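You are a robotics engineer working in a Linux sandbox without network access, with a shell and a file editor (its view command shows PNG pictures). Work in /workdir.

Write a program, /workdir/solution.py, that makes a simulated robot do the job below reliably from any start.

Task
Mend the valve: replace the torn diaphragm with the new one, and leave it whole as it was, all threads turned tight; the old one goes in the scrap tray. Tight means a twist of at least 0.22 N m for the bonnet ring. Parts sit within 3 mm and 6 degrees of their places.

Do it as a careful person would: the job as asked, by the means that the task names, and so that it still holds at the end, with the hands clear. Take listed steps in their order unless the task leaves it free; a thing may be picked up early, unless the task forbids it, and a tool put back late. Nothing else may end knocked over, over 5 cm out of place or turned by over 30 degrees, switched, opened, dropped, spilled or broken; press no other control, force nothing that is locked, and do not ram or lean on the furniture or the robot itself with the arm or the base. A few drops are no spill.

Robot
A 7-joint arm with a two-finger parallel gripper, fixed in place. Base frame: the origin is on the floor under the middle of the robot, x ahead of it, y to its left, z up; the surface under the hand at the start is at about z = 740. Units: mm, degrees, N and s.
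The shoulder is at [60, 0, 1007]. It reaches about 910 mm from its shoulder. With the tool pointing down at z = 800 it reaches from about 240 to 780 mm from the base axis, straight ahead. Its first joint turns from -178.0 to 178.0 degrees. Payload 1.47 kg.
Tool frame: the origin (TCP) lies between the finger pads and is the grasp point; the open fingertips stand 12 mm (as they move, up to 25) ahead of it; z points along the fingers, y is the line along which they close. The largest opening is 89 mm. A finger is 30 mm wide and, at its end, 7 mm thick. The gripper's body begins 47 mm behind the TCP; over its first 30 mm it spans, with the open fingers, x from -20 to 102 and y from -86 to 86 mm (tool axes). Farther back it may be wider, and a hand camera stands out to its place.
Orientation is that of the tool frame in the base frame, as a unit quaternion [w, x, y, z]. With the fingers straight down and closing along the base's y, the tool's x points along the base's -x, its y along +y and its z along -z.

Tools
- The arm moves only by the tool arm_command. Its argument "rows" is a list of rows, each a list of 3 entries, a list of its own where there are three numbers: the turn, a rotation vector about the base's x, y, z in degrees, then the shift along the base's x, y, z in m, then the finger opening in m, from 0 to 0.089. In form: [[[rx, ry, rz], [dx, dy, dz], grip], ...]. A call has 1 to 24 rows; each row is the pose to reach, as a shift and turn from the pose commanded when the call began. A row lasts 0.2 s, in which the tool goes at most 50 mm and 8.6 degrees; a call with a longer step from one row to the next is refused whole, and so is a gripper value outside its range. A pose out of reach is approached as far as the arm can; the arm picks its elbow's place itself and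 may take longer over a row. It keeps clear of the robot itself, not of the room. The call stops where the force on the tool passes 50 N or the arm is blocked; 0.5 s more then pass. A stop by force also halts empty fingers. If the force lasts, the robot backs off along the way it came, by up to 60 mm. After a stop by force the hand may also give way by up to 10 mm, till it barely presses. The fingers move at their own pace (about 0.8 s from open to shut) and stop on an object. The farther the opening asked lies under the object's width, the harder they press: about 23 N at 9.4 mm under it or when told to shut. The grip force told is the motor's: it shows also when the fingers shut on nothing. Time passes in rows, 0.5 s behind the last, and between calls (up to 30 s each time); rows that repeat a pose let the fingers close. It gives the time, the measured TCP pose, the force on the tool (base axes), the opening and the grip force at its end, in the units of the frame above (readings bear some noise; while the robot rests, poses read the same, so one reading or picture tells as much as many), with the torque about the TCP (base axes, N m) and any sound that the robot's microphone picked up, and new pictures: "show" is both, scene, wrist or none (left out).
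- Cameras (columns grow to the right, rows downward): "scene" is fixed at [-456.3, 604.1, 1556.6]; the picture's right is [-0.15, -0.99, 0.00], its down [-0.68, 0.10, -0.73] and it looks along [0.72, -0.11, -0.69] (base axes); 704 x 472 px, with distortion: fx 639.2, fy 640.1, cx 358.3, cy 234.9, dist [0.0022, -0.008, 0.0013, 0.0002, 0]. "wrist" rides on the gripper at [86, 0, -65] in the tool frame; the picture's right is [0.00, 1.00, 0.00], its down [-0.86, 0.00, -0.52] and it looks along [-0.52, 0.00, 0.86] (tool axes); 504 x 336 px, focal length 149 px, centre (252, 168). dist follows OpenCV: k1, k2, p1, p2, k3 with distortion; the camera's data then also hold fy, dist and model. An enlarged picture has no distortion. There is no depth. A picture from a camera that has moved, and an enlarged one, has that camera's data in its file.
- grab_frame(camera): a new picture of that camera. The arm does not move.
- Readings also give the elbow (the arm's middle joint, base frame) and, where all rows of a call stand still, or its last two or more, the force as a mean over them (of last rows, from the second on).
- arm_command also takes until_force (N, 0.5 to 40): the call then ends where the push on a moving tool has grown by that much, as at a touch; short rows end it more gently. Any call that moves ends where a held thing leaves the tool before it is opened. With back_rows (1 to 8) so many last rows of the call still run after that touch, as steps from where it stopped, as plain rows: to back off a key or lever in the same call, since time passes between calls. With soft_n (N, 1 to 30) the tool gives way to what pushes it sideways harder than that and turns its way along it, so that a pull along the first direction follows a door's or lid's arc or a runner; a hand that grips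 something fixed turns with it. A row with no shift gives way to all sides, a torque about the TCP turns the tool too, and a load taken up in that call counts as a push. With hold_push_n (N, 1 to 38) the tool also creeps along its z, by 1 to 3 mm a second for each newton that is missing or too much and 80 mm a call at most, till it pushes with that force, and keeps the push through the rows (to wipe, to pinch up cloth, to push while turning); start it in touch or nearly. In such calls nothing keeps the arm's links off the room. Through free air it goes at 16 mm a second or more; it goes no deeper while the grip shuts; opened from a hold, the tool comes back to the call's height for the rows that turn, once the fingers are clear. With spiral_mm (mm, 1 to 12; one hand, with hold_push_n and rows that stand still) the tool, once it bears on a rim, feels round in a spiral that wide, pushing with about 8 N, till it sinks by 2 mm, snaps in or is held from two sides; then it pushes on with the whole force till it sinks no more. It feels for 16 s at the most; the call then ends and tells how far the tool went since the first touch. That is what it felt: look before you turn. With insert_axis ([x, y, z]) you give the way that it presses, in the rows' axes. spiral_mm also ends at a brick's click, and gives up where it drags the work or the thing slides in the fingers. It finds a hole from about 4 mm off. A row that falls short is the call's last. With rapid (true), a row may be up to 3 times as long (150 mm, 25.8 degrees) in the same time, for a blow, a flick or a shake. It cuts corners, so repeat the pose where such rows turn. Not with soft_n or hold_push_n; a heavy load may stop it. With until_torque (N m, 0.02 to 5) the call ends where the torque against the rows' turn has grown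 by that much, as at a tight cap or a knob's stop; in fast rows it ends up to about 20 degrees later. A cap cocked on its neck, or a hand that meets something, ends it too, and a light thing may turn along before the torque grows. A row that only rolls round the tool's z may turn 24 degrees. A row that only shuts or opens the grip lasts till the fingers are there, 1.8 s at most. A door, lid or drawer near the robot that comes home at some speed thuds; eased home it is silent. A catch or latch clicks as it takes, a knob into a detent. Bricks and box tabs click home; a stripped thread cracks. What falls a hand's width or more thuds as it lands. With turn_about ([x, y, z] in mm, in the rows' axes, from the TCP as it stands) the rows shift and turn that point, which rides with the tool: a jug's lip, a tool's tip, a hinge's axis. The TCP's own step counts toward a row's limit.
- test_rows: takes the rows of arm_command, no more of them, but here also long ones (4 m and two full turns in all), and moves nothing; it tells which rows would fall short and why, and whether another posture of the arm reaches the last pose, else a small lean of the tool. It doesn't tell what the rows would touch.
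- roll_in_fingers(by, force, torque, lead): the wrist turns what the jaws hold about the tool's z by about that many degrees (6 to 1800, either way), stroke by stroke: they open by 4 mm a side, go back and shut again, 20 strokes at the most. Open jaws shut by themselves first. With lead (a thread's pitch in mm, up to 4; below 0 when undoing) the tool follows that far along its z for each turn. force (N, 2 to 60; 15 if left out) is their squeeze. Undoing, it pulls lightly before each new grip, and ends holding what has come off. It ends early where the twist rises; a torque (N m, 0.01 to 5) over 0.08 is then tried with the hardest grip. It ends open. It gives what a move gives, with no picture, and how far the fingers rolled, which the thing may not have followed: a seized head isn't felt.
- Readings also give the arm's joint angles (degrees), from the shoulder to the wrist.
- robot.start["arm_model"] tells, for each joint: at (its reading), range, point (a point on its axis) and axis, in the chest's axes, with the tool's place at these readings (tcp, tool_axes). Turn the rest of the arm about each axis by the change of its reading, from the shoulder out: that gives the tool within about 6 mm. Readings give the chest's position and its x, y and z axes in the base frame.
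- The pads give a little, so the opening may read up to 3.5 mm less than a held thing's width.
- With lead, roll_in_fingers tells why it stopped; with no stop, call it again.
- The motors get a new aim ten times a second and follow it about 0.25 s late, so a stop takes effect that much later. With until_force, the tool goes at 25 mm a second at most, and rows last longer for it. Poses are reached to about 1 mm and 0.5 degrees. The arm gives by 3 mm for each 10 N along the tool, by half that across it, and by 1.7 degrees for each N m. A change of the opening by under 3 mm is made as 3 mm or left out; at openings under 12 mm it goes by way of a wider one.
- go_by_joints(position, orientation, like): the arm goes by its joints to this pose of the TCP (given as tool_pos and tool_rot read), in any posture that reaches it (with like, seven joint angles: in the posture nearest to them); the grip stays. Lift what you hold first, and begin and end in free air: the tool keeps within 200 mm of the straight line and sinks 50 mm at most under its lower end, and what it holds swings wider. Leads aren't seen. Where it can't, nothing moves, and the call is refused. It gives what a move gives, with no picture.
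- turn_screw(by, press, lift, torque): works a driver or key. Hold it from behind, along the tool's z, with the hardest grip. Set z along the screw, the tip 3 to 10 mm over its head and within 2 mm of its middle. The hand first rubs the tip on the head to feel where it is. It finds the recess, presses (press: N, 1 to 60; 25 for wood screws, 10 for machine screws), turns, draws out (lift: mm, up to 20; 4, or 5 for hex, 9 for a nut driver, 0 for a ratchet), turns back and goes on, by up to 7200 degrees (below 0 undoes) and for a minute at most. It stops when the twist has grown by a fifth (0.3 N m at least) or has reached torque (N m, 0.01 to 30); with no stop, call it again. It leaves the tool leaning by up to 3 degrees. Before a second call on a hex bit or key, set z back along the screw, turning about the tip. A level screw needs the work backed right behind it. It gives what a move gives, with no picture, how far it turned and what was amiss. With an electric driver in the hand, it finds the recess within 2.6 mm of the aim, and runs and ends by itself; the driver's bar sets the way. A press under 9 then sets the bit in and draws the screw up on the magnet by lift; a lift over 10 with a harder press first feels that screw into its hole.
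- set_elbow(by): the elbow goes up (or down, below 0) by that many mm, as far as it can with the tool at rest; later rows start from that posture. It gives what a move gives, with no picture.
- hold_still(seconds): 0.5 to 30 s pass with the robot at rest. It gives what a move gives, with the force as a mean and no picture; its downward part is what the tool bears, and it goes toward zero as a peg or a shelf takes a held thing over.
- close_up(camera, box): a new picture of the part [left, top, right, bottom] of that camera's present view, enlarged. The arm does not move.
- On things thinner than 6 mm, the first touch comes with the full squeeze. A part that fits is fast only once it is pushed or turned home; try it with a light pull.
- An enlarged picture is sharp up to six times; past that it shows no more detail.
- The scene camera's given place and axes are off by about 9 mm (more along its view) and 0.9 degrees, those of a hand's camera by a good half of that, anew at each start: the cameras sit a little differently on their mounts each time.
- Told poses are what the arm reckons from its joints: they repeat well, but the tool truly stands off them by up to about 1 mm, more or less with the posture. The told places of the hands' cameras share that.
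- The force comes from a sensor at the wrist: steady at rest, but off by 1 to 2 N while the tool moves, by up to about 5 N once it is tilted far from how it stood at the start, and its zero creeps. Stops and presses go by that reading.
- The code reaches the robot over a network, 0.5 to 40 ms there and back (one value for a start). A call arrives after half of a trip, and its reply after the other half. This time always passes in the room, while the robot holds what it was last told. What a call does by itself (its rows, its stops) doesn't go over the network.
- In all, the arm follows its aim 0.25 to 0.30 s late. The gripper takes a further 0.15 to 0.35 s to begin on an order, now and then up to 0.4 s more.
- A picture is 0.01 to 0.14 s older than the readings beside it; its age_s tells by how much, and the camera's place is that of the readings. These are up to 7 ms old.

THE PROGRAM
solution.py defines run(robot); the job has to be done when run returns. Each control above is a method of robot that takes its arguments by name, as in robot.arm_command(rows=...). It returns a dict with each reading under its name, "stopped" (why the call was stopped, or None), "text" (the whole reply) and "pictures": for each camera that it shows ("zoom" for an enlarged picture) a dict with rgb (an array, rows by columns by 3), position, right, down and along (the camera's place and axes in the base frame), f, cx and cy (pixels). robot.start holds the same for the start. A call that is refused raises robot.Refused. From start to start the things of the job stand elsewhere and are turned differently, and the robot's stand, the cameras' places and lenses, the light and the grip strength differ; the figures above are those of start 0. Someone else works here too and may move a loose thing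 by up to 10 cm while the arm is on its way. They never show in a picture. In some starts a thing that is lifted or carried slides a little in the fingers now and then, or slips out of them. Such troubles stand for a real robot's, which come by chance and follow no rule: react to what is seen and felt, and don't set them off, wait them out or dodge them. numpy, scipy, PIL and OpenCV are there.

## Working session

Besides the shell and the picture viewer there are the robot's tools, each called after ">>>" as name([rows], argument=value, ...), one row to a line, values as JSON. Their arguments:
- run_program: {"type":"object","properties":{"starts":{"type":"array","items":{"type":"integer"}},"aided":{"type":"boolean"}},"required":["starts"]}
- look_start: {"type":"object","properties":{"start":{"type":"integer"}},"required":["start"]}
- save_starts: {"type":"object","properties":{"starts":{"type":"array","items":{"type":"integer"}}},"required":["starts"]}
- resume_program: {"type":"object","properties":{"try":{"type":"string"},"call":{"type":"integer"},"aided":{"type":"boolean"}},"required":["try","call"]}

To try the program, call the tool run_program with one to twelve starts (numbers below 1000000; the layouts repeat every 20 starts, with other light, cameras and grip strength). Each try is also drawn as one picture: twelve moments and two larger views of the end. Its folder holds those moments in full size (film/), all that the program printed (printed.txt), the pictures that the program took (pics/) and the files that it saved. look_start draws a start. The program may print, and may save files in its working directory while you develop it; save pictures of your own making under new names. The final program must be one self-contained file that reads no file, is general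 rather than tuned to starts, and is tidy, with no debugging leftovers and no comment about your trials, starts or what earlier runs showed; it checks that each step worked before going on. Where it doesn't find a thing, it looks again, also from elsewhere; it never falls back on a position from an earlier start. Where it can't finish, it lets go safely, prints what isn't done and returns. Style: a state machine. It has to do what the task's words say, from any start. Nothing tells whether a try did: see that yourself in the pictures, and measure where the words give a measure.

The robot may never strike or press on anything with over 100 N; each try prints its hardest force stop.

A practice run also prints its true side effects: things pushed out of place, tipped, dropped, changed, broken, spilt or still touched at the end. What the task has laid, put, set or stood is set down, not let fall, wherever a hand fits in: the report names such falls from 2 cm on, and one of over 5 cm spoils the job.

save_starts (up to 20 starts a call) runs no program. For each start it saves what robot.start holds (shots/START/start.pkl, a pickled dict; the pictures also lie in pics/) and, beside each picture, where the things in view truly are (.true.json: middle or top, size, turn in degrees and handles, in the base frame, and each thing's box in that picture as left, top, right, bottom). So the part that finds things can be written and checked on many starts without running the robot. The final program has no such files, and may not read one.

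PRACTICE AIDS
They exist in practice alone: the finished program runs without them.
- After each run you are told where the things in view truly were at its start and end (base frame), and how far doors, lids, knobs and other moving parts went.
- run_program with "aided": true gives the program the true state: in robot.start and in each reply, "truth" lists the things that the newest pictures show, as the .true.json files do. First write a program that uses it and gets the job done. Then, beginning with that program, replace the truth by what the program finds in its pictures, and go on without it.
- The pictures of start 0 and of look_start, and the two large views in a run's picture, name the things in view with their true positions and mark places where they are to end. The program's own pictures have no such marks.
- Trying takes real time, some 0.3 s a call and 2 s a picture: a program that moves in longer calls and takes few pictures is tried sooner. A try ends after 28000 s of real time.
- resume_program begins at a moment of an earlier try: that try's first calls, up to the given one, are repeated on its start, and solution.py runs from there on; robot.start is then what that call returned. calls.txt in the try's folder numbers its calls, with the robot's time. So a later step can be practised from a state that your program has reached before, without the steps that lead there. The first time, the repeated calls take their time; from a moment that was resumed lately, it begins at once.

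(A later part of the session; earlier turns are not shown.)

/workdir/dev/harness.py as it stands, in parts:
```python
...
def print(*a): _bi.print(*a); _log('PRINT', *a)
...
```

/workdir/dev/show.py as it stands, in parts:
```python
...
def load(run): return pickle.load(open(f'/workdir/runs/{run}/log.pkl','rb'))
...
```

```bash
cd /workdir && cat src/d_job.py | head -420
```

```text
# ---------------------------------------------------------------- the job

HIGH = 1060.0               # the hand clears everything on the table from here
BOARD = TABLE + 12.0
TRAY_FLOOR = TABLE + 4.0
THREAD_LEAD = 3.8
TIGHTENING_TWIST = 0.35     # N m, with a margin over the 0.22 that count as tight
FOUND = 0.33                # the least quality of a fit that counts as having seen the part


class Unfinished(Exception):
    """The job can't go on."""


class Part:
    """seat: height of its foot in the valve; entry: where the fit gets close on the way down;
    width: the opening that holds it; hold: the fingertips' height over its foot."""

    def __init__(self, name, shape, seat, entry, width, hold, colour=None):
        self.name, self.shape, self.colour = name, shape, colour
        self.seat, self.entry, self.width, self.hold = RIM + seat, RIM + entry, width, hold
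        self.radius, self.height = shape.outline.max(0)
        self.shapes = ((shape, 0.0),)
        self.spin = 30.0 if len(shape.phases) > 1 else 0.01
        self.pose = None
        self.in_valve = False

    def middle(self):
        return self.pose.at + self.pose.axes[:, 2] * self.height / 2

    def skin(self):
        points = joined([circle(r, z) for r, z in self.shape.outline if r > 0])[0][::3]
        return points @ self.pose.axes.T + self.pose.at


class Mender:
    """A state machine: each state does one thing, checks it and returns the next state."""

    def __init__(self, robot):
        self.arm = Arm(robot)
        self.first_views = [self.arm.lens, View(robot.start["pictures"]["scene"])]
        self.ring = Part("bonnet ring", NUT, -12, 8, 57.5, 3.5, "green")
        self.bonnet = Part("bonnet", CAP, 0, 10, 42.8, 6.0)
        self.spring = Part("spring", COIL, -5, 10, 18.2, 16.5)
        self.support = Part("support ring", HOOP, -5, 0, 35.7, 6.5)
        self.torn = Part("torn diaphragm", DISC, -8, 0, 10.8, 9.5)
        self.new = Part("new diaphragm", DISC, -8, 0, 10.8, 9.5, "blue")
        upper = [self.ring, self.bonnet, self.spring, self.support]
        self.parts = upper + [self.torn, self.new]
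        self.steps = ([(part, "table") for part in upper] + [(self.torn, "tray")]
                      + [(part, "valve") for part in [self.new] + upper[::-1]])
        self.tries = 0
        self.valve = self.frame = self.yaw = None     # the valve's axis, the bench's axes, the hand's usual yaw
        self.tray = self.overview = self.tiles = None
        self.plan = self.grasp = None                 # the planned grip; the held part's pose in the hand

    @property
    def part(self):
        return self.steps[0][0]

    @property
    def goal(self):
        return self.steps[0][1]

    def run(self):
        state = self.find_valve
        try:
            while state:
                try:
                    state = state()
                except (Trouble, self.arm.robot.Refused) as trouble:
                    print(f"{state.__name__}: {trouble}")
                    self.count_try(str(trouble))
                    state = self.recover
        except Unfinished as reason:
            self.give_up(reason)

    def count_try(self, reason):
        self.tries += 1
        if self.tries > 10:
            raise Unfinished(f"{self.part.name}: {reason}")

    # ------------------------------------------------------------ the bench

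    def on_bench(self, away, left, z):
        return level(self.valve + self.frame @ [away, left, 0], z)

    def obstacles(self, leave_out=None):
        """Points on all that the hand has to keep clear of."""
        fixed = [grid([-45, 45], span(135, 7.5), [BOARD]), grid(span(45, 7.5), [-135, 135], [BOARD]),
                 grid([-18, 0, 18], span(135, 7.5), [TABLE + 52]), circle(25, RIM)[0],
                 grid([-18, 0, 18], [-95, -78, -60, 60, 78, 95], [RIM + 10]), grid([120], span(500, 10), [1005])]
        points = [np.vstack(fixed) @ self.frame.T + level(self.valve, 0)]
        if self.tray is not None:
            rim = cv2.boxPoints(cv2.minAreaRect(self.tray.points))
            points += [line(level(a, TABLE + 20), level(b, TABLE + 20), 7)[0] for a, b in zip(rim, np.roll(rim, 1, 0))]
        return np.vstack(points + [p.skin() for p in self.parts if p.pose is not None and p is not leave_out])

    def around(self, part):
        """What may hide a part in the valve."""
        return [(BODY, upright(self.valve, RIM))] + [(p.shape, p.pose) for p in self.parts
                                                     if p.in_valve and p is not part]

    def travel_height(self):
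        top = max([RIM + 16] + [p.pose.at[2] + p.height for p in self.parts if p.in_valve])
        return top + 10 + max(26.0, self.grasp.at[2] + 4 if self.grasp else 0)

    def travel(self, aim):
        """Up, across above everything near the valve, and down to a pose."""
        arm, height = self.arm, self.travel_height()
        if apart(arm.aim.at, aim.at) > 8 or abs(arm.aim.yaw - aim.yaw) > 10:
            if arm.aim.at[2] < height - 2:
                arm.move(arm.aim._replace(at=level(arm.aim.at, height)), step=25)
            arm.move(aim._replace(at=level(aim.at, max(height, aim.at[2]))), step=30)
        if np.linalg.norm(arm.aim.at - aim.at) > 1.5:
            arm.move(aim, step=25)

    def yaws_at(self, point):
        zero = wrist_zero(point)
        return [min(self.yaw, zero + 158)] + list(zero + np.arange(-22, 159, 10))

    def best_aim(self, options, opening, obstacles):
        """Of these poses, the one in reach that is clearest and most like the usual one, with its cost."""
        height = self.travel_height()
        rated = [(abs(aim.yaw - self.yaw) / 30 + abs(aim.lean) + max(0, 10 - clearance(aim, opening, obstacles)), aim)
                 for aim in options if max(aim.reach(), aim._replace(at=level(aim.at, height)).reach()) < 714]
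        return min(rated, key=lambda item: item[0], default=(np.inf, None))

    def free_spot(self, part):
        """The nearest plain piece of table with room for the part and for the hand."""
        obstacles = self.obstacles(part)
        others = [p.pose.at for p in self.parts if p.pose is not None and p is not part]
        busy = (np.linalg.norm(self.overview.field, axis=2) > 0.5).astype(np.float32)
        patch = np.array([p for p in grid(span(45, 3), span(45, 3), [0]) if np.hypot(p[0], p[1]) < 45])
        rated = []
        for away, left in grid([-155, -125, -95, -50, 0], span(320, 15)):
            spot = self.on_bench(away, left, TABLE)
            aim = Aim(spot + UP * (part.hold + fingertip(part.width)), self.yaws_at(spot)[0], 0.0)
            low = obstacles[obstacles[:, 2] < 1000]
            if (300 < apart(spot, SHOULDER) < 680 and all(apart(spot, other) > 84 for other in others)
                    and np.hypot(*(low - spot)[:, :2].T).min() > 48 and clearance(aim, part.width + 18, obstacles) > 8
                    and not self.in_tray(spot, -10) and (abs(away) > 45 or abs(left) > 135)):
                clutter = sample(busy, self.overview.project(spot + patch)).mean()
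                rated.append((np.hypot(away, left) + 2 * max(0, -95 - away) + 2000 * clutter
                              + 2 * abs(aim.yaw - self.yaw), spot))
        if not rated:
            raise Unfinished(f"there is no room on the table for the {part.name}")
        return min(rated, key=lambda item: item[0])[1]

    def in_tray(self, point, margin):
        return (self.tray is not None and
                cv2.pointPolygonTest(self.tray.points, (float(point[0]), float(point[1])), True) > margin)

    # ------------------------------------------------------------ seeing

    def see_tray(self, view):
        patches = [p for p in colour_patches(view, "red", TABLE + 16) if 9000 < p.area < 20000 and self.in_front(p.at)]
        if patches:
            self.tray = min(patches, key=lambda p: abs(p.area - 13600))
        return bool(patches)

    def in_front(self, point):
        away, left, _ = (point - self.valve) @ self.frame
        return -260 < away < 135 and abs(left) < 520

    def see_standing(self, part, view, near, z, within):
        """The part standing upright at height z, near a point, as (quality, pose)."""
        step = max(0.9, within / 40)
        shifts = grid(span(within, step), span(within, step), [0])
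        guesses = scan(view, part.shapes, spun(part.shape, upright(near, z)), shifts, step)
        return best_fit([view], part.shapes, guesses, [5, 5, 0.01, 0.01, 0.01, part.spin])

    def see_in_valve(self, part, view):
        """The part in or on the valve, seated or not, as (quality, pose)."""
        others, seat = self.around(part), upright(self.valve, part.seat)
        freedom = [1.5, 1.5, 5, 8, 8, part.spin]
        shifts = grid(span(2.1, 0.7), span(2.1, 0.7), np.arange(-1.0, part.entry - part.seat + 3))
        best = best_fit([view], part.shapes, scan(view, part.shapes, spun(part.shape, seat), shifts, 0.7, others),
                        freedom, others)
        if best[0] < FOUND + 0.1 or not self.seated(part, best[1]):
            leaning = [pose for angle, side in itertools.product((0, 9, 18), range(0, 360, 45)) if angle or not side
                       for pose in spun(part.shape, Pose(seat.at, turn(angle * heading(side))))[::2]]
            shifts = grid(span(6, 1.2), span(6, 1.2), np.arange(0, part.entry - part.seat + 9, 1.5))
            guesses = scan(view, part.shapes, leaning, shifts, 1.2, others, keep=8)
            best = max(best, best_fit([view], part.shapes, guesses, freedom, others), key=lambda item: item[0])
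        return best

    def seated(self, part, pose):
        return abs(pose.at[2] - part.seat) < 2.2 and tilt(pose) < 3.5 and apart(pose.at, self.valve) < 3

    def see_seat(self, view):
        """Keeps the valve's axis up to date, since the arm's errors change with its posture."""
        shapes, others = ((BODY, 0.0),), [(p.shape, p.pose) for p in self.parts if p.in_valve]
        guesses = scan(view, shapes, [upright(self.valve, RIM)], grid(span(2, 0.4), span(2, 0.4), [0]), 0.4, others)
        seen, pose = best_fit([view], shapes, guesses, [2, 2, 0.01, 0.01, 0.01, 0.01], others)
        if seen > FOUND and not self.bonnet.in_valve:
            self.valve = self.valve + 0.5 * (pose.at - self.valve)

    def see_grasp(self):
        """Measures how the held part sits in the fingers; returns whether it sits as it should."""
        part, hand = self.part, self.arm.hand
        squash = hand.axes @ np.diag([1, 0.842 if part.shape is DISC else 1, 1]) @ hand.axes.T
        believed = Pose(hand.at + hand.axes @ self.grasp.at, hand.axes @ self.grasp.axes)
        middle = believed.at + believed.axes[:, 2] * part.height / 2
        view = self.arm.look(middle, max(35, part.radius + 14))
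        others = self.around(part)[1:]
        poses = []
        for pitch in (0, -10, 10, -20, 20):
            swing = turn(pitch * hand.axes[:, 1])
            pitched = Pose(middle + swing @ (believed.at - middle), swing @ believed.axes)
            poses += [Pose(at, squash @ axes) for at, axes in spun(part.shape, pitched)]
        shifts = grid(span(9, 0.75), span(0.8, 0.75), span(9, 1.0)) @ hand.axes.T
        guesses = scan(view, part.shapes, poses, shifts, 0.75, others, keep=6)
        guesses += scan(view, part.shapes, poses[:len(part.shape.phases)], shifts / 4, 0.3, others, keep=2)
        seen, pose = best_fit([view], part.shapes, guesses, [5, 1, 5, 1, 8, part.spin], others, hand.axes)
        if seen < FOUND - 0.05:
            raise Trouble(f"the {part.name} doesn't show in the fingers")
        pose = Pose(pose.at, np.linalg.solve(squash, pose.axes))
        ray = unit(middle - view.eye)
        slid = pose.at - believed.at
        pitch = np.degrees(np.linalg.norm(np.cross(pose.axes[:, 2], believed.axes[:, 2])))
        if pitch < 2 and abs(slid @ ray) < 2.2 and np.linalg.norm(np.cross(slid, ray)) < 1.5:
            centre = pose.at + pose.axes[:, 2] * part.height / 2
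            centre -= (0.75 if part is self.spring else 0.4) * ((centre - middle) @ ray) * ray
            pose = Pose(centre - believed.axes[:, 2] * part.height / 2, believed.axes)
        self.grasp = Pose((pose.at - hand.at) @ hand.axes, hand.axes.T @ pose.axes)
        sunk = self.grasp.at[2] - part.hold - fingertip(part.width)
        return abs(self.grasp.at[0]) < 5 and -2 < sunk < 3 and abs(self.pitch()) < 4

    def pitch(self):
        axis = self.grasp.axes[:, 2]
        return np.degrees(np.arctan2(axis[0], -axis[2]))

    def aim_to_put(self, foot, yaw):
        """The hand's pose that has the held part upright with its foot at that point."""
        aim = Aim(foot, yaw, self.pitch())
        return aim._replace(at=foot - aim.axes @ self.grasp.at)

    def foot(self):
        return self.arm.hand.at + self.arm.hand.axes @ self.grasp.at

    def holding(self):
        return self.grasp is not None and self.part.width - 4.5 < self.arm.width < self.part.width + 4

    def check_hold(self):
        if not self.holding():
            raise Trouble(f"the {self.part.name} has left the fingers")

    def go_to_overview(self, away=20, left=0, swing=0):
        self.arm.opening = WIDE
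        at = self.on_bench(away, left, 1000)
        self.travel(Aim(at, min(bearing(self.frame[:, 0]) + 170 - swing, wrist_zero(at) + 158), 0.0))

    def straighten(self):
        """Puts the arm's posture right, high above the table and back from the valve."""
        zero = wrist_zero(self.valve)
        at = level(SHOULDER + min(apart(self.valve, SHOULDER) - 60, 450) * heading(zero), HIGH)
        self.travel(Aim(at, zero + 140, 0.0))
        self.arm.untwist()

    def take_tiles(self):
        return [self.arm.look(self.on_bench(-45, left, TABLE), 150) for left in (0, 290, -290)]

    # ------------------------------------------------------------ states: finding out where things are

    def find_valve(self):
        arm, tried = self.arm, []
        if arm.aim.at[2] < HIGH:
            arm.move(arm.aim._replace(at=level(arm.aim.at, HIGH)))
        views = self.first_views
        for side in (30, 70, -10, 110, -50, None):
            patches = [p for view in views for p in colour_patches(view, "green", RIM)
                       if 600 < p.area < 7000 and 300 < apart(p.at, SHOULDER) < 750]
            for patch in sorted(patches, key=lambda p: abs(np.log(p.area / 3000))):
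                if any(apart(patch.at, other) < 25 for other in tried):
                    continue
                tried.append(patch.at)
                zero = wrist_zero(patch.at)
                arm.move(Aim(level(patch.at - 70 * heading(zero), HIGH), zero + 150, 0.0))
                view = arm.look(patch.at, 90)
                guesses = scan(view, WHOLE_VALVE, [upright(patch.at, RIM)], grid(span(70, 1.5), span(70, 1.5), [0]), 1.5)
                seen, pose = best_fit([view], WHOLE_VALVE, guesses, [9, 9, 9, 0.01, 0.01, 0.01])
                if seen > 0.3:
                    self.valve = view.lift(view.project(pose.at), RIM)
                    return self.calibrate
            if side is not None:
                arm.move(Aim(level(SHOULDER + 450 * heading(side), HIGH + 40), side + 150, 0.0))
                views = [arm.look(arm.hand.at, 1000), arm.look_from_room()]
        raise Unfinished("the valve isn't to be seen")

    def calibrate(self):
        arm, views, zero = self.arm, [], wrist_zero(self.valve)
        self.straighten()
        arm.move(Aim(level(self.valve, 1000), zero + 155, 0.0))
        for height, half, yaws in ((930, 58, (155, 65)), (877, 42, (65, -25, -115, 155))):
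            for yaw in yaws:
                arm.move(Aim(level(self.valve, height), zero + yaw, 0.0))
                views.append(arm.look(self.valve + 13 * UP, half))
            arm.mount_error, self.valve, seen = calibrate(views, self.valve)
            if min(seen) < 0.25:
                arm.mount_error = np.zeros(6)
                raise Trouble("the views of the valve don't agree")
        for part in self.parts[:-1]:
            part.pose, part.in_valve = upright(self.valve, part.seat), True
        return self.survey

    def survey(self):
        """Finds the way the pipe runs, the tray and the new diaphragm, and keeps pictures of the bare table."""
        arm, zero = self.arm, wrist_zero(self.valve)
        arm.move(Aim(level(self.valve, 1000), zero + 155, 0.0))
        view = arm.look(level(self.valve, BOARD), 160)
        strip = np.array([p for p in grid(span(48, 2), span(135, 5), [TABLE + 20]) if abs(p[1]) > 35])
        ways = [turn(UP * (zero + swing)) for swing in span(90, 1.0)]
        self.frame = max(ways, key=lambda way: view.agreement(*view.trace(strip @ way.T + level(self.valve, 0),
                                                                          way[:, 1])).mean())
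        self.yaw = min(bearing(self.frame[:, 0]) + 150, zero + 150)
        self.go_to_overview()
        self.tiles = self.take_tiles()
        self.look_over_table()
        return self.locate

    def look_over_table(self):
        """A wide look from where the hand is, which finds the tray and the new diaphragm as they lie now."""
        self.overview = self.arm.look(self.arm.hand.at, 1000)
        self.see_tray(self.overview)
        if not self.new.in_valve:
            patches = [p for p in colour_patches(self.overview, "blue", TABLE + 3)
                       if 120 < p.area < 1600 and self.in_front(p.at)]
            if patches:
                self.new.pose = upright(max(patches, key=lambda p: p.area).at, TABLE)

    def search(self):
        """Looks over the whole table for a part that isn't where it was."""
        part, arm = self.part, self.arm
        near = self.valve if part.pose is None else part.pose.at
        part.pose, part.in_valve = None, False
        self.count_try("it isn't to be found")
        for away, left, swing in ((20, 0, 0), (-20, 170, 60), (-20, -170, 30)):
            self.go_to_overview(away, left, swing)
            views = self.take_tiles()
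            places = []
            if part.colour:
                places += [p.at for view in views + [arm.look_from_room()]
                           for p in colour_patches(view, part.colour, TABLE + 6) if 120 < p.area < 4500]
            if left == 0:
                places += changes(self.tiles, views)
            tried = [p.middle() for p in self.parts if p.pose is not None and not p.in_valve]
            for place in [p for p in places if self.in_front(p)][:14]:
                if any(apart(place, other) < 22 for other in tried):
                    continue
                tried.append(place)
                if self.see_loose(part, place):
                    return self.locate
        raise Unfinished(f"the {part.name} isn't to be found")

    def see_loose(self, part, place):
        away = ((place - self.valve) @ self.frame)[0]
        at = level(place - self.frame[:, 0] * max(0, away - 30), self.travel_height())
        at -= heading(wrist_zero(at)) * max(0, apart(at, SHOULDER) - 680)
        self.travel(Aim(at, self.yaws_at(at)[0], 0.0))
        view = self.arm.look(place, 70)
        seen, pose = max((self.see_standing(part, view, place, z, 35) for z in (TABLE, TRAY_FLOOR, BOARD)),
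                         key=lambda item: item[0])
        if seen > FOUND:
            part.pose = pose
        return seen > FOUND

    def plan_grip(self, part):
        middle = part.pose.at + part.pose.axes[:, 2] * part.hold
        options = []
        for yaw, lean in itertools.product(self.yaws_at(middle), (0.0, -10.0, -20.0)):
            aim = Aim(middle, yaw, lean)
            options.append(aim._replace(at=middle - aim.axes[:, 2] * fingertip(part.width) - UP * lean / 10))
        if part.in_valve:
            return options[0]
        aim = self.best_aim(options, part.width + 18, self.obstacles(part))[1]
        if aim is None:
            raise Unfinished(f"the {part.name} is out of reach")
        return aim

    def locate(self):
        """Goes over the part and looks until two looks agree on where it stands."""
        part, arm = self.part, self.arm
        if part.pose is None:
            return self.search
        arm.opening = part.width + 18
        if arm.twisted():
            self.straighten()
        for count in range(8):
            plan = self.plan_grip(part)
            low = max(part.pose.at[2] + part.height + 45, TABLE + 75)
            self.travel(plan._replace(at=level(plan.at, low if count or part.in_valve else self.travel_height())))
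            if part.in_valve:
                view = arm.look(part.middle(), 40)
                seen, pose = self.see_in_valve(part, view)
            else:
                view = arm.look(part.middle(), 45 if count else 75)
                seen, pose = self.see_standing(part, view, part.pose.at, part.pose.at[2], 20 if count else 50)
            if seen < FOUND:
                arm.wait(2.0)
                return self.search
            moved, part.pose = apart(pose.at, part.pose.at), pose
            if part.in_valve:
                self.see_seat(view)
            if part.in_valve or (count and moved < 2):
                self.plan = self.plan_grip(part)
                return self.grip
        raise Trouble(f"the {part.name} doesn't come to rest")

    # ------------------------------------------------------------ states: handling

    def grip(self):
        part, arm = self.part, self.arm
        arm.move(self.plan._replace(at=level(self.plan.at, arm.aim.at[2])))
        arm.move(self.plan.raised(3), step=10, until_force=6)
        arm.settle(self.plan.raised(3), 15, 0.35 if part.in_valve else 0.6)
        arm.shift(UP * (self.plan.at[2] - arm.hand.at[2]), until_force=4)
        hand = arm.hand
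```

```bash
cd /workdir && cat src/d_job.py | tail -n +421
```

```text
        arm.set_fingers(part.width - 14)
        self.grasp = Pose((part.pose.at - hand.at) @ hand.axes * [1, 0, 1], hand.axes.T @ part.pose.axes)
        if not self.holding():
            raise Trouble(f"the fingers missed the {part.name}")
        if part is self.ring and part.in_valve:
            return self.unscrew
        return self.lift

    def unscrew(self):
        self.grasp, grasp = None, self.grasp
        for _ in range(4):
            if "come off" in self.arm.roll(by=-1200, force=min(30 + 10 * self.tries, 60), lead=-THREAD_LEAD):
                self.grasp, self.arm.opening = grasp, self.ring.width - 14
                return self.lift
        raise Trouble("the bonnet ring hasn't come off")

    def lift(self):
        part, arm = self.part, self.arm
        stopped = arm.shift(UP * 30, step=10, until_force=20)
        self.check_hold()
        if stopped:
            self.grasp = None
            raise Trouble(f"the {part.name} holds fast")
        part.in_valve = False
        return {"table": self.park, "tray": self.discard, "valve": self.insert}[self.goal]

    def set_down(self, spot):
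        """Lowers the held part onto the surface at a spot until it touches, and lets go."""
        arm = self.arm
        yaw = self.yaws_at(spot)[0]
        self.travel(self.aim_to_put(spot + 16 * UP, yaw))
        self.check_hold()
        self.see_grasp()
        arm.move(self.aim_to_put(spot + 5 * UP, yaw), step=5, until_force=3)
        touched = arm.shift(UP * -10, step=1, until_force=2)
        self.check_hold()
        if not touched:
            raise Trouble(f"the {self.part.name} met no surface")
        self.let_go(upright(self.foot(), spot[2]))

    def let_go(self, pose):
        part, arm = self.part, self.arm
        arm.set_fingers(part.width + 18)
        part.pose, self.grasp = pose, None
        arm.shift(UP * max(pose.at[2] + part.height + 45 - arm.hand.at[2], 30), step=20)
        arm.wait(0.5)

    def park(self):
        self.set_down(self.free_spot(self.part))
        return self.check_standing

    def discard(self):
        arm = self.arm
        for away, left in ((None, None), (0, 0), (-20, -170), (-20, 170)):
            if away is None and self.tray is None:
                continue
            at = level(self.tray.at, 930) if away is None else self.on_bench(away, left, 1000)
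            self.travel(Aim(at, self.yaws_at(at)[0], 0.0))
            self.check_hold()
            if self.see_tray(arm.look(at, 1000)):
                self.set_down(level(self.tray.at, TRAY_FLOOR))
                return self.check_standing
        raise Unfinished("the scrap tray isn't to be seen")

    def check_standing(self):
        part = self.part
        seen, pose = self.see_standing(part, self.arm.look(part.middle(), 45), part.pose.at, part.pose.at[2], 15)
        if seen < FOUND:
            return self.search
        part.pose = pose
        if self.goal == "valve" or (self.goal == "tray" and not self.in_tray(pose.at, 20)):
            return self.locate
        return self.next_step

    def insert(self):
        """Sets the held part over the valve and feels it in, trying again a little aside where it catches."""
        part, arm = self.part, self.arm
        hover = RIM + 45 if part is self.ring else part.entry + 14
        self.travel(self.aim_to_put(level(self.valve, hover), self.yaw))
        for count in range(9):
            self.check_hold()
            if not self.see_grasp() and self.tries < 3:
                self.count_try("it keeps shifting in the fingers")
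                return self.park
            axis = (self.valve + self.bonnet.pose.at) / 2 if part is self.ring else self.valve
            aside = min(0.6 * count, 0.5 + 0.1 * count) * heading(self.yaw + 180 * count + 45 * (count // 3))
            above = self.aim_to_put(level(axis + aside, part.entry + 1), self.yaw)
            arm.move(above.raised(1), step=5, until_force=4)
            arm.settle(above, self.grasp.at[2], 0.25)
            lowest = RIM - 2 if part is self.ring else part.seat
            if not arm.shift(UP * -6, step=0.5, until_force=1.5):
                arm.shift(UP * (lowest - 3 - self.foot()[2]), step=0.7, until_force=2)
            self.check_hold()
            if self.foot()[2] < max(part.entry - 5.5, lowest + 2):
                part.in_valve = True
                if part is self.ring:
                    return self.tighten
                self.let_go(upright(self.valve, part.seat))
                return self.check_seated
            arm.shift(UP * (part.entry + 6 - self.foot()[2]), step=5)
        raise Trouble(f"the {part.name} doesn't go in")

    def check_seated(self):
        part = self.part
        view = self.arm.look(part.middle(), 40)
        seen, pose = self.see_in_valve(part, view)
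        if seen < FOUND:
            return self.search
        part.pose = pose
        if not self.seated(part, pose):
            raise Trouble(f"the {part.name} isn't seated")
        self.see_seat(view)
        return self.next_step

    def tighten(self):
        ring, arm = self.ring, self.arm
        self.grasp, ring.pose = None, upright(self.valve, ring.seat)
        for _ in range(4):
            stopped = arm.roll(by=1200, force=20, lead=THREAD_LEAD, torque=TIGHTENING_TWIST)
            if "torque asked" in stopped:
                break
        self.let_go(ring.pose)
        seen, pose = self.see_in_valve(ring, arm.look(ring.middle(), 42))
        if seen < FOUND:
            return self.search
        ring.pose = pose
        if "torque asked" not in stopped or not self.seated(ring, pose):
            raise Trouble("the bonnet ring isn't home")
        return self.next_step

    def next_step(self):
        self.steps.pop(0)
        self.tries = 0
        if self.steps:
            return self.locate
        self.go_to_overview()
        print("The valve is mended.")
        return None

    # ------------------------------------------------------------ states: when things go wrong

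    def recover(self):
        arm = self.arm
        if self.frame is None:
            arm.shift(UP * max(0, HIGH - arm.hand.at[2]))
            self.first_views = [arm.look(arm.hand.at, 1000), arm.look_from_room()]
            return self.find_valve
        arm.wait(1.5)
        if self.holding():
            return self.lift
        lost = self.grasp is not None
        self.grasp = None
        arm.set_fingers(max(arm.width, self.part.width + 18))
        arm.shift(UP * max(0, self.travel_height() - arm.hand.at[2]), step=20)
        return self.search if lost and not self.part.in_valve else self.locate

    def give_up(self, reason):
        arm = self.arm
        try:
            if self.holding():
                arm.shift(UP * 30, step=10)
                self.set_down(self.free_spot(self.part))
        except (Trouble, Unfinished, arm.robot.Refused) as trouble:
            print(f"While letting go: {trouble}")
            arm.shift(UP * (TABLE + 25 - arm.hand.at[2]), step=2, until_force=3)
        arm.set_fingers(min(arm.width + 20, WIDE))
        arm.shift(UP * max(0, 950 - arm.hand.at[2]))
        print(f"Stopped: {reason}. Not done: " + ", ".join(f"{p.name} to the {goal}" for p, goal in self.steps))


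def run(robot):
    Mender(robot).run()
```

```bash
cd /workdir && awk '/STATE locate bonnet ring -> valve/{f=1} f' runs/018_start4/trace.txt | cut -c1-230 | head -60; ls runs/018_start4 runs/018_start4/film
```

```text
STATE locate bonnet ring -> valve tries 0 call 281
  282 t423 arm_ 5x[-95.1, -15.8, -9.5]  at[365.5, 133.6, 887.4] F[-0.8, 0.0, 0.5] T[-0.01, -0.11, 0.0] g75.7 J[-20, 8, 3, -130]   
  283 look
   see_standing q 0.83 at [365.1 134.  740. ] tilt 0.0 TRUE [365.0, 134.0, 751.0] tilt 0 yaw 94.0 cpu 0.2
  284 t425 arm_ 4x[-0.4, 0.4, -72.4]  at[365.1, 134.5, 815.5] F[-0.7, -0.1, 0.4] T[0.01, -0.12, 0.01] g75.7 J[-10, 8, 3, -129]   
  285 look
   see_standing q 0.76 at [365.2 133.9 740. ] tilt 0.0 TRUE [365.0, 134.0, 751.0] tilt 0 yaw 94.0 cpu 0.1
STATE grip bonnet ring -> valve tries 0 call 285
  286 t426 arm_ 2x[0.1, -0.6, 0.0]  at[365.5, 133.6, 815.4] F[-0.7, -0.1, 0.5] T[0.02, -0.1, 0.01] g75.7 J[-10, 8, 2, -128]   
  287 t429 arm_ 6x[-0.3, 0.3, -47.3] {'until_force': 6} at[365.4, 134.4, 769.7] F[-1.1, 0.0, 5.2] T[-0.19, 0.06, -0.02] g76.4 J[0, 8, -1, -126]   
  288 t430 arm_ 2x[-0.2, -0.5, -1.6]  at[365.5, 134.3, 769.7] F[-1.7, 1.1, 8.2] T[-0.29, 0.12, -0.05] g76.4 J[0, 8, 0, -126]   
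  289 t430 arm_ 1x[0.0, 0.0, -4.6] {'until_force': 4} at[365.6, 134.1, 769.9] F[-1.1, -0.1, 2.4] T[-0.07, -0.06, -0.02] g75.9 J[0, 8, 0, -127]  stopped in row 1: the force on the tool changed by as much as was asked; the commanded
  290 t432 arm_ 3x[0.0, 0.0, 0.0]  at[365.0, 133.2, 769.6] F[-0.7, 0.0, 0.3] T[0.0, -0.1, 0.02] g43.9 J[0, 8, 1, -128]   
PRINT grip: the fingers missed the bonnet ring
STATE recover bonnet ring -> valve tries 1 call 290
  291 t434 hold  {'seconds': 1.5} at[365.1, 133.2, 769.6] F[-0.6, -0.2, 0.3] T[0.03, -0.09, 0.01] g43.9 J[0, 8, 1, -128]   
  292 t436 arm_ 3x[0.0, 0.0, 0.0]  at[364.6, 133.9, 769.8] F[-0.6, -0.2, 0.3] T[0.03, -0.08, 0.01] g74.8 J[0, 8, 1, -128]   
  293 t438 arm_ 6x[0.0, 0.0, 118.1]  at[364.4, 133.6, 887.9] F[-0.6, -0.3, 0.5] T[0.04, -0.1, 0.01] g74.8 J[-21, 7, 4, -130]   
STATE search bonnet ring -> valve tries 1 call 293
  294 t440 arm_ 7x[115.7, 16.6, 112.1]  at[480.9, 149.8, 999.8] F[-0.7, -0.2, 0.4] T[0.03, -0.1, 0.0] g88.8 J[-6, 3, 0, -151]   
  295 look
  296 look
  297 look
  299 t442 arm_ 8x[-147.1, -95.0, -111.9]  at[332.9, 54.9, 888.2] F[-0.7, 0.0, 0.2] T[0.0, -0.1, 0.01] g88.8 J[-33, -1, 0, -139]   
  300 look
   see_standing q 0.83 at [336.2  59.  740. ] tilt 0.0 TRUE [336.0, 59.0, 751.0] tilt 0 yaw 97.0 cpu 0.2
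   see_standing q 0.57 at [334.9  59.1 744. ] tilt 0.0 TRUE [336.0, 59.0, 751.0] tilt 0 yaw 97.0 cpu 0.2
   see_standing q 0.39 at [329.5  62.6 752. ] tilt 0.0 TRUE [336.0, 59.0, 751.0] tilt 0 yaw 97.0 cpu 0.2
STATE locate bonnet ring -> valve tries 2 call 300
  301 t444 arm_ 2x[3.3, 4.1, -0.3]  at[336.5, 59.5, 887.9] F[-0.9, -0.1, 0.4] T[0.0, -0.13, 0.01] g74.8 J[-32, 0, 0, -139]   
  302 look
   see_standing q 0.83 at [336.3  58.7 740. ] tilt 0.0 TRUE [336.0, 59.0, 751.0] tilt 0 yaw 97.0 cpu 0.2
  303 t446 arm_ 4x[-0.2, -0.8, -72.9]  at[336.2, 58.6, 814.6] F[-0.6, -0.2, 0.1] T[0.02, -0.09, 0.01] g74.8 J[-20, 1, 1, -139]   
  304 look
   see_standing q 0.78 at [336.3  58.6 740. ] tilt 0.0 TRUE [336.0, 59.0, 751.0] tilt 0 yaw 97.0 cpu 0.1
STATE grip bonnet ring -> valve tries 2 call 304
  305 t447 arm_ 2x[0.1, -0.0, 0.0]  at[336.4, 58.6, 814.7] F[-0.8, -0.3, 0.3] T[0.03, -0.11, 0.0] g74.8 J[-20, 2, 0, -138]   
  306 t449 arm_ 6x[-0.1, -0.0, -46.6] {'until_force': 6} at[336.4, 58.4, 768.5] F[-0.8, -0.2, 0.6] T[0.03, -0.12, 0.03] g74.8 J[-9, 1, 0, -139]   
  307 t450 arm_ 2x[-0.1, 0.2, -0.4]  at[336.5, 58.3, 767.3] F[-0.8, -0.3, 0.4] T[0.03, -0.11, 0.02] g74.8 J[-8, 1, 1, -140]   
  308 t451 arm_ 1x[0.0, 0.0, -2.2] {'until_force': 4} at[336.2, 58.2, 765.4] F[-0.8, -0.3, 0.6] T[0.04, -0.12, 0.02] g74.8 J[-8, 1, 1, -140]   
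  309 t453 arm_ 3x[0.0, 0.0, 0.0]  at[336.3, 58.2, 765.5] F[-0.6, -0.2, 0.8] T[0.02, -0.11, 0.01] g57.3 J[-8, 1, 1, -140]   
STATE lift bonnet ring -> valve tries 2 call 309
  310 t454 arm_ 3x[0.0, 0.0, 30.0] {'until_force': 20} at[336.2, 58.5, 795.4] F[-0.7, -0.1, 0.1] T[0.02, -0.1, 0.01] g57.3 J[-16, 1, 1, -140]   
STATE insert bonnet ring -> valve tries 2 call 310
  311 t456 arm_ 5x[0.0, 0.0, 95.9]  at[335.6, 58.5, 891.4] F[-0.8, 0.1, -0.1] T[-0.02, -0.12, 0.02] g57.3 J[-33, 0, 0, -139]   
  312 t458 arm_ 7x[124.7, 91.4, -0.1]  at[460.7, 150.3, 890.9] F[-0.8, -0.2, 0.0] T[0.02, -0.12, 0.01] g57.3 J[-2, 5, 0, -131]   
  313 t459 arm_ 2x[-0.4, -0.4, -8.5]  at[460.4, 149.8, 882.7] F[-0.7, -0.2, 0.2] T[0.03, -0.1, 0.01] g57.3 J[-1, 5, 0, -130]   
  314 look
   see_grasp True grasp [ 0.28 -0.09 25.63] pitch 0.3 foot [460.  149.9 857.1] q 0.67 TRUE [460.0, 150.0, 868.0] tilt 0 yaw 96.0 cpu 0.4
  315 t462 arm_ 9x[0.4, -0.1, -35.1] {'until_force': 4} at[461.3, 149.9, 847.7] F[-0.8, -0.1, 0.2] T[0.02, -0.12, 0.02] g57.3 J[3, 5, 0, -130]   
  316 t463 arm_ 2x[-0.5, -0.2, -1.1]  at[460.3, 149.1, 846.7] F[-0.7, -0.1, 0.2] T[0.03, -0.1, 0.02] g57.3 J[3, 5, 0, -130]   
  317 t464 arm_ 1x[0.4, 0.5, 0.0]  at[461.2, 149.8, 846.8] F[-0.8, -0.2, 0.2] T[0.03, -0.13, 0.01] g57.3 J[3, 5, 0, -130]   
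  318 t464 arm_ 1x[-0.3, 0.0, 0.0]  at[461.1, 149.7, 846.8] F[-0.8, -0.3, 0.2] T[0.05, -0.11, 0.01] g57.3 J[3, 5, 0, -130]   
  319 t465 arm_ 1x[-0.1, -0.2, -0.0]  at[460.2, 149.2, 846.6] F[-0.6, -0.1, 0.2] T[0.02, -0.09, 0.01] g57.3 J[3, 5, 0, -130]   
  320 t466 arm_ 1x[0.3, 0.4, 0.0]  at[461.2, 149.8, 846.4] F[-0.6, -0.1, 0.2] T[0.02, -0.09, 0.02] g57.3 J[3, 5, 0, -130]   
  321 t466 arm_ 1x[-0.4, -0.2, 0.0]  at[461.1, 149.8, 846.4] F[-0.5, -0.1, 0.0] T[0.03, -0.07, 0.02] g57.3 J[3, 5, 0, -130]   
  322 t470 arm_ 12x[0.0, 0.0, -6.0] {'until_force': 1.5} at[460.0, 150.1, 840.2] F[-0.7, 0.0, 0.0] T[0.0, -0.11, 0.02] g57.3 J[4, 5, 0, -130]   
  323 t472 arm_ 11x[0.0, 0.0, -7.6] {'until_force': 2} at[460.5, 149.7, 835.7] F[-0.5, 0.0, 0.3] T[0.05, -0.09, 0.03] g57.3 J[4, 5, 0, -130]  stopped in row 8: the force on the tool changed by as much as was asked; the commanded p
STATE tighten bonnet ring -> valve tries 2 call 323
  324 t534 roll  {'by': 1200, 'force': 20, 'lead': 3.8, 'torque': 0.35} at[460.4, 149.9, 826.6] F[-0.8, -0.3, 0.1] T[0.04, -0.12, 0.01] g70.8 J[6, 8, 0, -2] 898.0 the twist at the wrist rose to the torque asked for 
runs/018_start4:
calls.txt
film
film.png
pics
printed.txt
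solution.py
trace.txt
views.pkl

runs/018_start4/film:
00_0s.png
01_20s.png
02_40s.png
03_139s.png
04_164s.png
05_193s.png
06_228s.png
07_269s.png
08_315s.png
09_391s.png
10_440s.png
11_544s.png
```

```bash
cd /workdir && awk '/STATE locate new diaphragm/{f=1} f' runs/018_start18/trace.txt | cut -c1-230 | head -60; cat dev/show.py
```

```text
STATE locate new diaphragm -> valve tries 0 call 134
  135 t259 arm_ 4x[0.0, 0.0, 56.6]  at[431.4, -30.1, 864.0] F[-0.4, 0.0, 0.1] T[-0.01, -0.06, 0.01] g28.8 J[-10, -18, -4, -151]   
  136 t262 arm_ 11x[101.3, 278.1, 0.0]  at[532.7, 248.9, 864.2] F[-0.2, 0.4, -0.2] T[-0.07, -0.02, 0.02] g28.8 J[19, -1, 0, -148]   
  137 look
   see_standing q 0.86 at [536.6 247.4 740. ] tilt 0.0 TRUE [536.0, 247.0, 749.0] tilt 0 yaw 132.0 cpu 0.2
  138 t264 arm_ 3x[3.9, -1.5, -49.2]  at[536.3, 246.9, 814.1] F[-0.4, -0.1, 0.1] T[0.0, -0.06, 0.02] g28.8 J[24, -1, 0, -148]   
  139 look
   see_standing q 0.10 at [556.6 231.1 740. ] tilt 0.0 TRUE [545.0, 191.0, 749.0] tilt 0 yaw 112.0 cpu 0.1
  140 t266 hold  {'seconds': 2.0} at[536.5, 247.4, 814.4] F[-0.4, 0.2, 0.2] T[-0.05, -0.06, 0.02] g28.8 J[24, -1, 0, -148]   
STATE search new diaphragm -> valve tries 0 call 140
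  141 t268 arm_ 3x[0.0, 0.0, 49.6]  at[536.5, 246.6, 864.4] F[-0.5, 0.0, 0.3] T[-0.02, -0.07, 0.01] g88.8 J[19, -2, 1, -149]   
  142 t270 arm_ 6x[-56.7, 3.4, 135.6]  at[479.6, 250.2, 1000.0] F[-0.2, -0.2, 0.3] T[0.01, -0.03, 0.01] g88.8 J[3, 0, 0, -140]   
  143 look
  144 look
  145 look
  147 t272 arm_ 7x[10.2, -89.5, -136.0]  at[490.1, 160.3, 864.5] F[-0.5, 0.3, 0.5] T[-0.06, -0.07, 0.01] g88.8 J[6, -5, 1, -130]   
  148 look
   see_standing q 0.81 at [550.7 159.3 740. ] tilt 0.0 TRUE [551.0, 160.0, 749.0] tilt 0 yaw 106.0 cpu 0.2
   see_standing q 0.81 at [547.7 160.3 744. ] tilt 0.0 TRUE [551.0, 160.0, 749.0] tilt 0 yaw 106.0 cpu 0.2
   see_standing q 0.58 at [541.4 163.  752. ] tilt 0.0 TRUE [551.0, 160.0, 749.0] tilt 0 yaw 106.0 cpu 0.2
STATE locate new diaphragm -> valve tries 1 call 148
  149 t278 arm_ 22x[69.2, -0.1, -0.5]  at[559.2, 161.0, 863.5] F[-0.2, 0.1, 0.0] T[-0.02, -0.01, 0.02] g29.2 J[34, -20, 13, 2]   
  150 look
   see_standing q 0.82 at [550.5 159.4 740. ] tilt 0.0 TRUE [551.0, 160.0, 749.0] tilt 0 yaw 106.0 cpu 0.2
  151 t279 arm_ 3x[-0.1, -2.2, 0.5]  at[558.9, 158.6, 863.9] F[-0.4, 0.6, 0.4] T[0.0, -0.08, 0.1] g29.2 J[33, -21, 16, 10]   
  152 t280 arm_ 3x[0.2, 0.2, -48.9]  at[559.1, 158.3, 815.5] F[-0.1, 0.1, 0.3] T[0.01, -0.01, 0.04] g29.2 J[37, -21, 19, 8]   
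  153 look
   see_standing q 0.83 at [550.4 159.4 740. ] tilt 0.0 TRUE [551.0, 160.0, 749.0] tilt 0 yaw 106.0 cpu 0.1
STATE grip new diaphragm -> valve tries 1 call 153
  154 t282 arm_ 2x[-0.1, 0.5, 0.0]  at[558.6, 159.4, 815.7] F[-0.4, 0.1, 0.2] T[-0.02, -0.06, 0.01] g29.2 J[37, -21, 19, 8]   
  155 t284 arm_ 5x[0.4, -0.6, -37.6] {'until_force': 6} at[559.8, 159.3, 779.5] F[0.0, 0.3, 0.3] T[-0.05, 0.0, 0.03] g29.2 J[41, -20, 20, 7]  stopped in row 5: the arm was blocked; the commanded pose is now the measured one 
PRINT grip: stopped in row 5: the arm was blocked; the commanded pose is now the measured one
STATE recover new diaphragm -> valve tries 2 call 155
  156 t286 hold  {'seconds': 1.5} at[560.1, 159.6, 779.8] F[-0.2, 0.1, 0.2] T[-0.02, -0.02, 0.02] g29.2 J[40, -20, 20, 7]   
  157 t287 arm_ 3x[0.0, 0.0, 0.0]  at[560.1, 159.6, 779.8] F[-0.1, 0.2, 0.3] T[-0.03, -0.01, 0.02] g29.2 J[40, -20, 20, 7]   
  158 t289 arm_ 5x[0.0, 0.0, 84.2]  at[560.1, 159.3, 863.4] F[-0.2, 0.6, -0.1] T[-0.08, -0.03, 0.05] g29.2 J[33, -21, 17, 9]   
STATE locate new diaphragm -> valve tries 2 call 158
  159 t294 arm_ 24x[-139.5, 54.4, 181.5]  at[420.7, 213.9, 1045.5] F[0.0, 0.1, 0.6] T[-0.01, 0.01, 0.01] g29.2 J[-13, -14, -5, -124]   
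  160 t295 arm_ 3x[-11.6, 4.5, 15.1]  at[409.1, 218.3, 1060.3] F[0.3, 0.0, 0.3] T[0.0, 0.05, 0.0] g29.2 J[-14, -14, -3, -137]   
  161 t296 go_b  {'position': [409.1, 218.3, 1060.3], 'orientation': [np.float64(0.0009996167204674642), np.float64(0.06897355371225503), np.float64(0.997617487026529), np.float64(0.0009996167204674642)], 'like': [np.float64(32.01
  162 t302 arm_ 24x[138.4, -54.9, -180.9]  at[547.4, 163.8, 879.3] F[-0.1, 0.7, 0.2] T[-0.1, -0.02, 0.03] g29.2 J[28, -11, 7, 4]   
  163 t303 arm_ 3x[11.5, -4.6, -15.1]  at[559.5, 159.1, 864.4] F[0.1, 0.0, 0.3] T[-0.01, 0.01, 0.01] g29.2 J[32, -12, 12, 13]   
  164 look
   see_standing q 0.82 at [550.7 159.4 740. ] tilt 0.0 TRUE [551.0, 160.0, 749.0] tilt 0 yaw 106.0 cpu 0.2
  165 t304 arm_ 3x[-0.3, 1.2, -49.4]  at[558.3, 160.3, 814.7] F[-0.2, -0.2, 0.4] T[0.03, -0.03, 0.01] g29.2 J[36, -10, 10, 5]   
  166 look
   see_standing q 0.80 at [550.4 159.5 740. ] tilt 0.0 TRUE [551.0, 160.0, 749.0] tilt 0 yaw 106.0 cpu 0.1
STATE grip new diaphragm -> valve tries 2 call 166
  167 t305 arm_ 3x[0.7, -1.4, 0.0]  at[559.2, 158.5, 815.1] F[-0.5, 0.7, 0.0] T[-0.05, -0.04, 0.08] g29.2 J[36, -11, 13, 11]   
  168 t308 arm_ 5x[-0.2, 0.4, -37.0] {'until_force': 6} at[559.1, 159.1, 777.8] F[-0.2, 0.1, 0.4] T[0.01, -0.03, 0.04] g29.2 J[39, -10, 14, 11]   
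  169 t309 arm_ 2x[-0.1, -0.2, 0.3]  at[559.0, 159.2, 777.9] F[-0.2, -0.3, 0.6] T[0.03, -0.04, 0.0] g29.2 J[39, -10, 14, 11]   
  170 t309 arm_ 1x[0.0, 0.0, -2.8] {'until_force': 4} at[559.2, 158.9, 775.6] F[-0.3, -0.1, 0.7] T[0.02, -0.07, 0.01] g29.2 J[39, -10, 14, 11]   
  171 t311 arm_ 3x[0.0, 0.0, 0.0]  at[559.2, 158.9, 775.6] F[-0.4, -0.1, 0.6] T[0.02, -0.09, 0.01] g11.2 J[39, -10, 14, 11]   
STATE lift new diaphragm -> valve tries 2 call 171
  172 t313 arm_ 3x[0.0, 0.0, 30.0] {'until_force': 20} at[558.8, 158.8, 805.4] F[-0.3, 0.1, 0.3] T[-0.03, -0.05, 0.02] g11.2 J[36, -11, 13, 11]   
STATE insert new diaphragm -> valve tries 2 call 172
  173 t314 arm_ 4x[0.0, 0.0, 73.1]  at[559.1, 158.5, 878.3] F[-0.4, -0.1, 0.0] T[0.01, -0.05, 0.01] g11.2 J[31, -11, 11, 13]   
  174 t320 arm_ 23x[-106.9, 95.9, 0.2]  at[452.0, 255.1, 878.9] F[-0.4, 0.0, 0.2] T[-0.01, -0.05, 0.03] g11.2 J[3, 9, -29, -89]   
  175 t322 arm_ 2x[0.2, -0.7, -17.3]  at[453.3, 254.0, 861.1] F[-0.5, 0.1, 0.4] T[-0.02, -0.05, 0.03] g11.2 J[5, 9, -32, -87]   
  176 look
import pickle,cv2,numpy as np
def load(run): return pickle.load(open(f'/workdir/runs/{run}/log.pkl','rb'))
def mont(ims,cols,sc=1.0,out='/workdir/pics/a.png'):
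    ims=[cv2.resize(np.ascontiguousarray(i),None,fx=sc,fy=sc,interpolation=cv2.INTER_AREA if sc<1 else cv2.INTER_CUBIC) if sc!=1 else i for i in ims]
    h=max(i.shape[0] for i in ims);w=max(i.shape[1] for i in ims)
    M=np.zeros(((len(ims)+cols-1)//cols*h,cols*w,3),np.uint8)
    for k,i in enumerate(ims): M[k//cols*h:k//cols*h+i.shape[0],k%cols*w:k%cols*w+i.shape[1]]=i
    cv2.imwrite(out,M[:,:,::-1])
```

```bash
cd /workdir && ls shots shots/18 shots/18/pics; python3 - <<'E'
import json,glob
for s in (18,0):
  for f in glob.glob(f'shots/{s}/pics/*scene*.true.json'):
    d=json.load(open(f))
    for x in (d if isinstance(d,list) else d.get('things',d)): print(x)
E
```

```text
shots:
0
1
10
11
12
13
14
15
16
17
18
19
2
3
4
5
6
7
8
9

shots/18:
pics
start.pkl

shots/18/pics:
000_scene.json
000_scene.png
000_scene.true.json
000_wrist.json
000_wrist.png
000_wrist.true.json
{'name': 'new diaphragm', 'centre': [536.0, 247.0, 749.0], 'size': [36.0, 36.0, 18.0], 'yaw': 132.0, 'tilt': 0, 'foot_top_z': [740.0, 758.0], 'box': [311, 273, 327, 286]}
{'name': 'valve bonnet', 'centre': [460.0, 250.0, 832.0], 'size': [49.0, 49.0, 40.0], 'yaw': -90.0, 'tilt': 0, 'foot_top_z': [812.0, 852.0], 'box': [339, 247, 359, 268]}
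{'name': 'bonnet ring', 'centre': [460.0, 250.0, 811.0], 'size': [58.0, 58.0, 21.0], 'yaw': -90.0, 'tilt': 0, 'foot_top_z': [800.0, 821.0], 'box': [335, 257, 362, 278]}
{'name': 'scrap tray', 'top': [430.0, -30.0, 744.0], 'size': [120.0, 90.0], 'yaw': -90.0}
{'name': 'scrap tray', 'centre': [430.0, -30.0, 750.0], 'size': [130.0, 100.0, 20.0], 'yaw': -90.0, 'tilt': 0, 'foot_top_z': [740.0, 760.0], 'box': [384, 208, 438, 249]}
{'name': 'pickling jar leaflet', 'centre': [681.0, 30.0, 873.0], 'size': [420.0, 193.0, 265.0], 'yaw': 90.0, 'tilt': 0, 'foot_top_z': [740.0, 1005.0], 'box': [256, 95, 380, 273]}
{'name': 'new diaphragm', 'centre': [140.0, 676.0, 749.0], 'size': [36.0, 36.0, 18.0], 'yaw': -110.0, 'tilt': 0, 'foot_top_z': [740.0, 758.0], 'box': [238, 352, 262, 373]}
{'name': 'valve bonnet', 'centre': [219.0, 502.0, 832.0], 'size': [49.0, 49.0, 40.0], 'yaw': -45.0, 'tilt': 0, 'foot_top_z': [812.0, 852.0], 'box': [341, 257, 370, 286]}
{'name': 'bonnet ring', 'centre': [219.0, 502.0, 811.0], 'size': [58.0, 58.0, 21.0], 'yaw': -45.0, 'tilt': 0, 'foot_top_z': [800.0, 821.0], 'box': [337, 268, 374, 299]}
{'name': 'scrap tray', 'top': [396.0, 283.0, 744.0], 'size': [120.0, 90.0], 'yaw': -45.0}
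{'name': 'scrap tray', 'centre': [396.0, 283.0, 750.0], 'size': [130.0, 100.0, 20.0], 'yaw': -45.0, 'tilt': 0, 'foot_top_z': [740.0, 760.0], 'box': [417, 190, 496, 252]}
```

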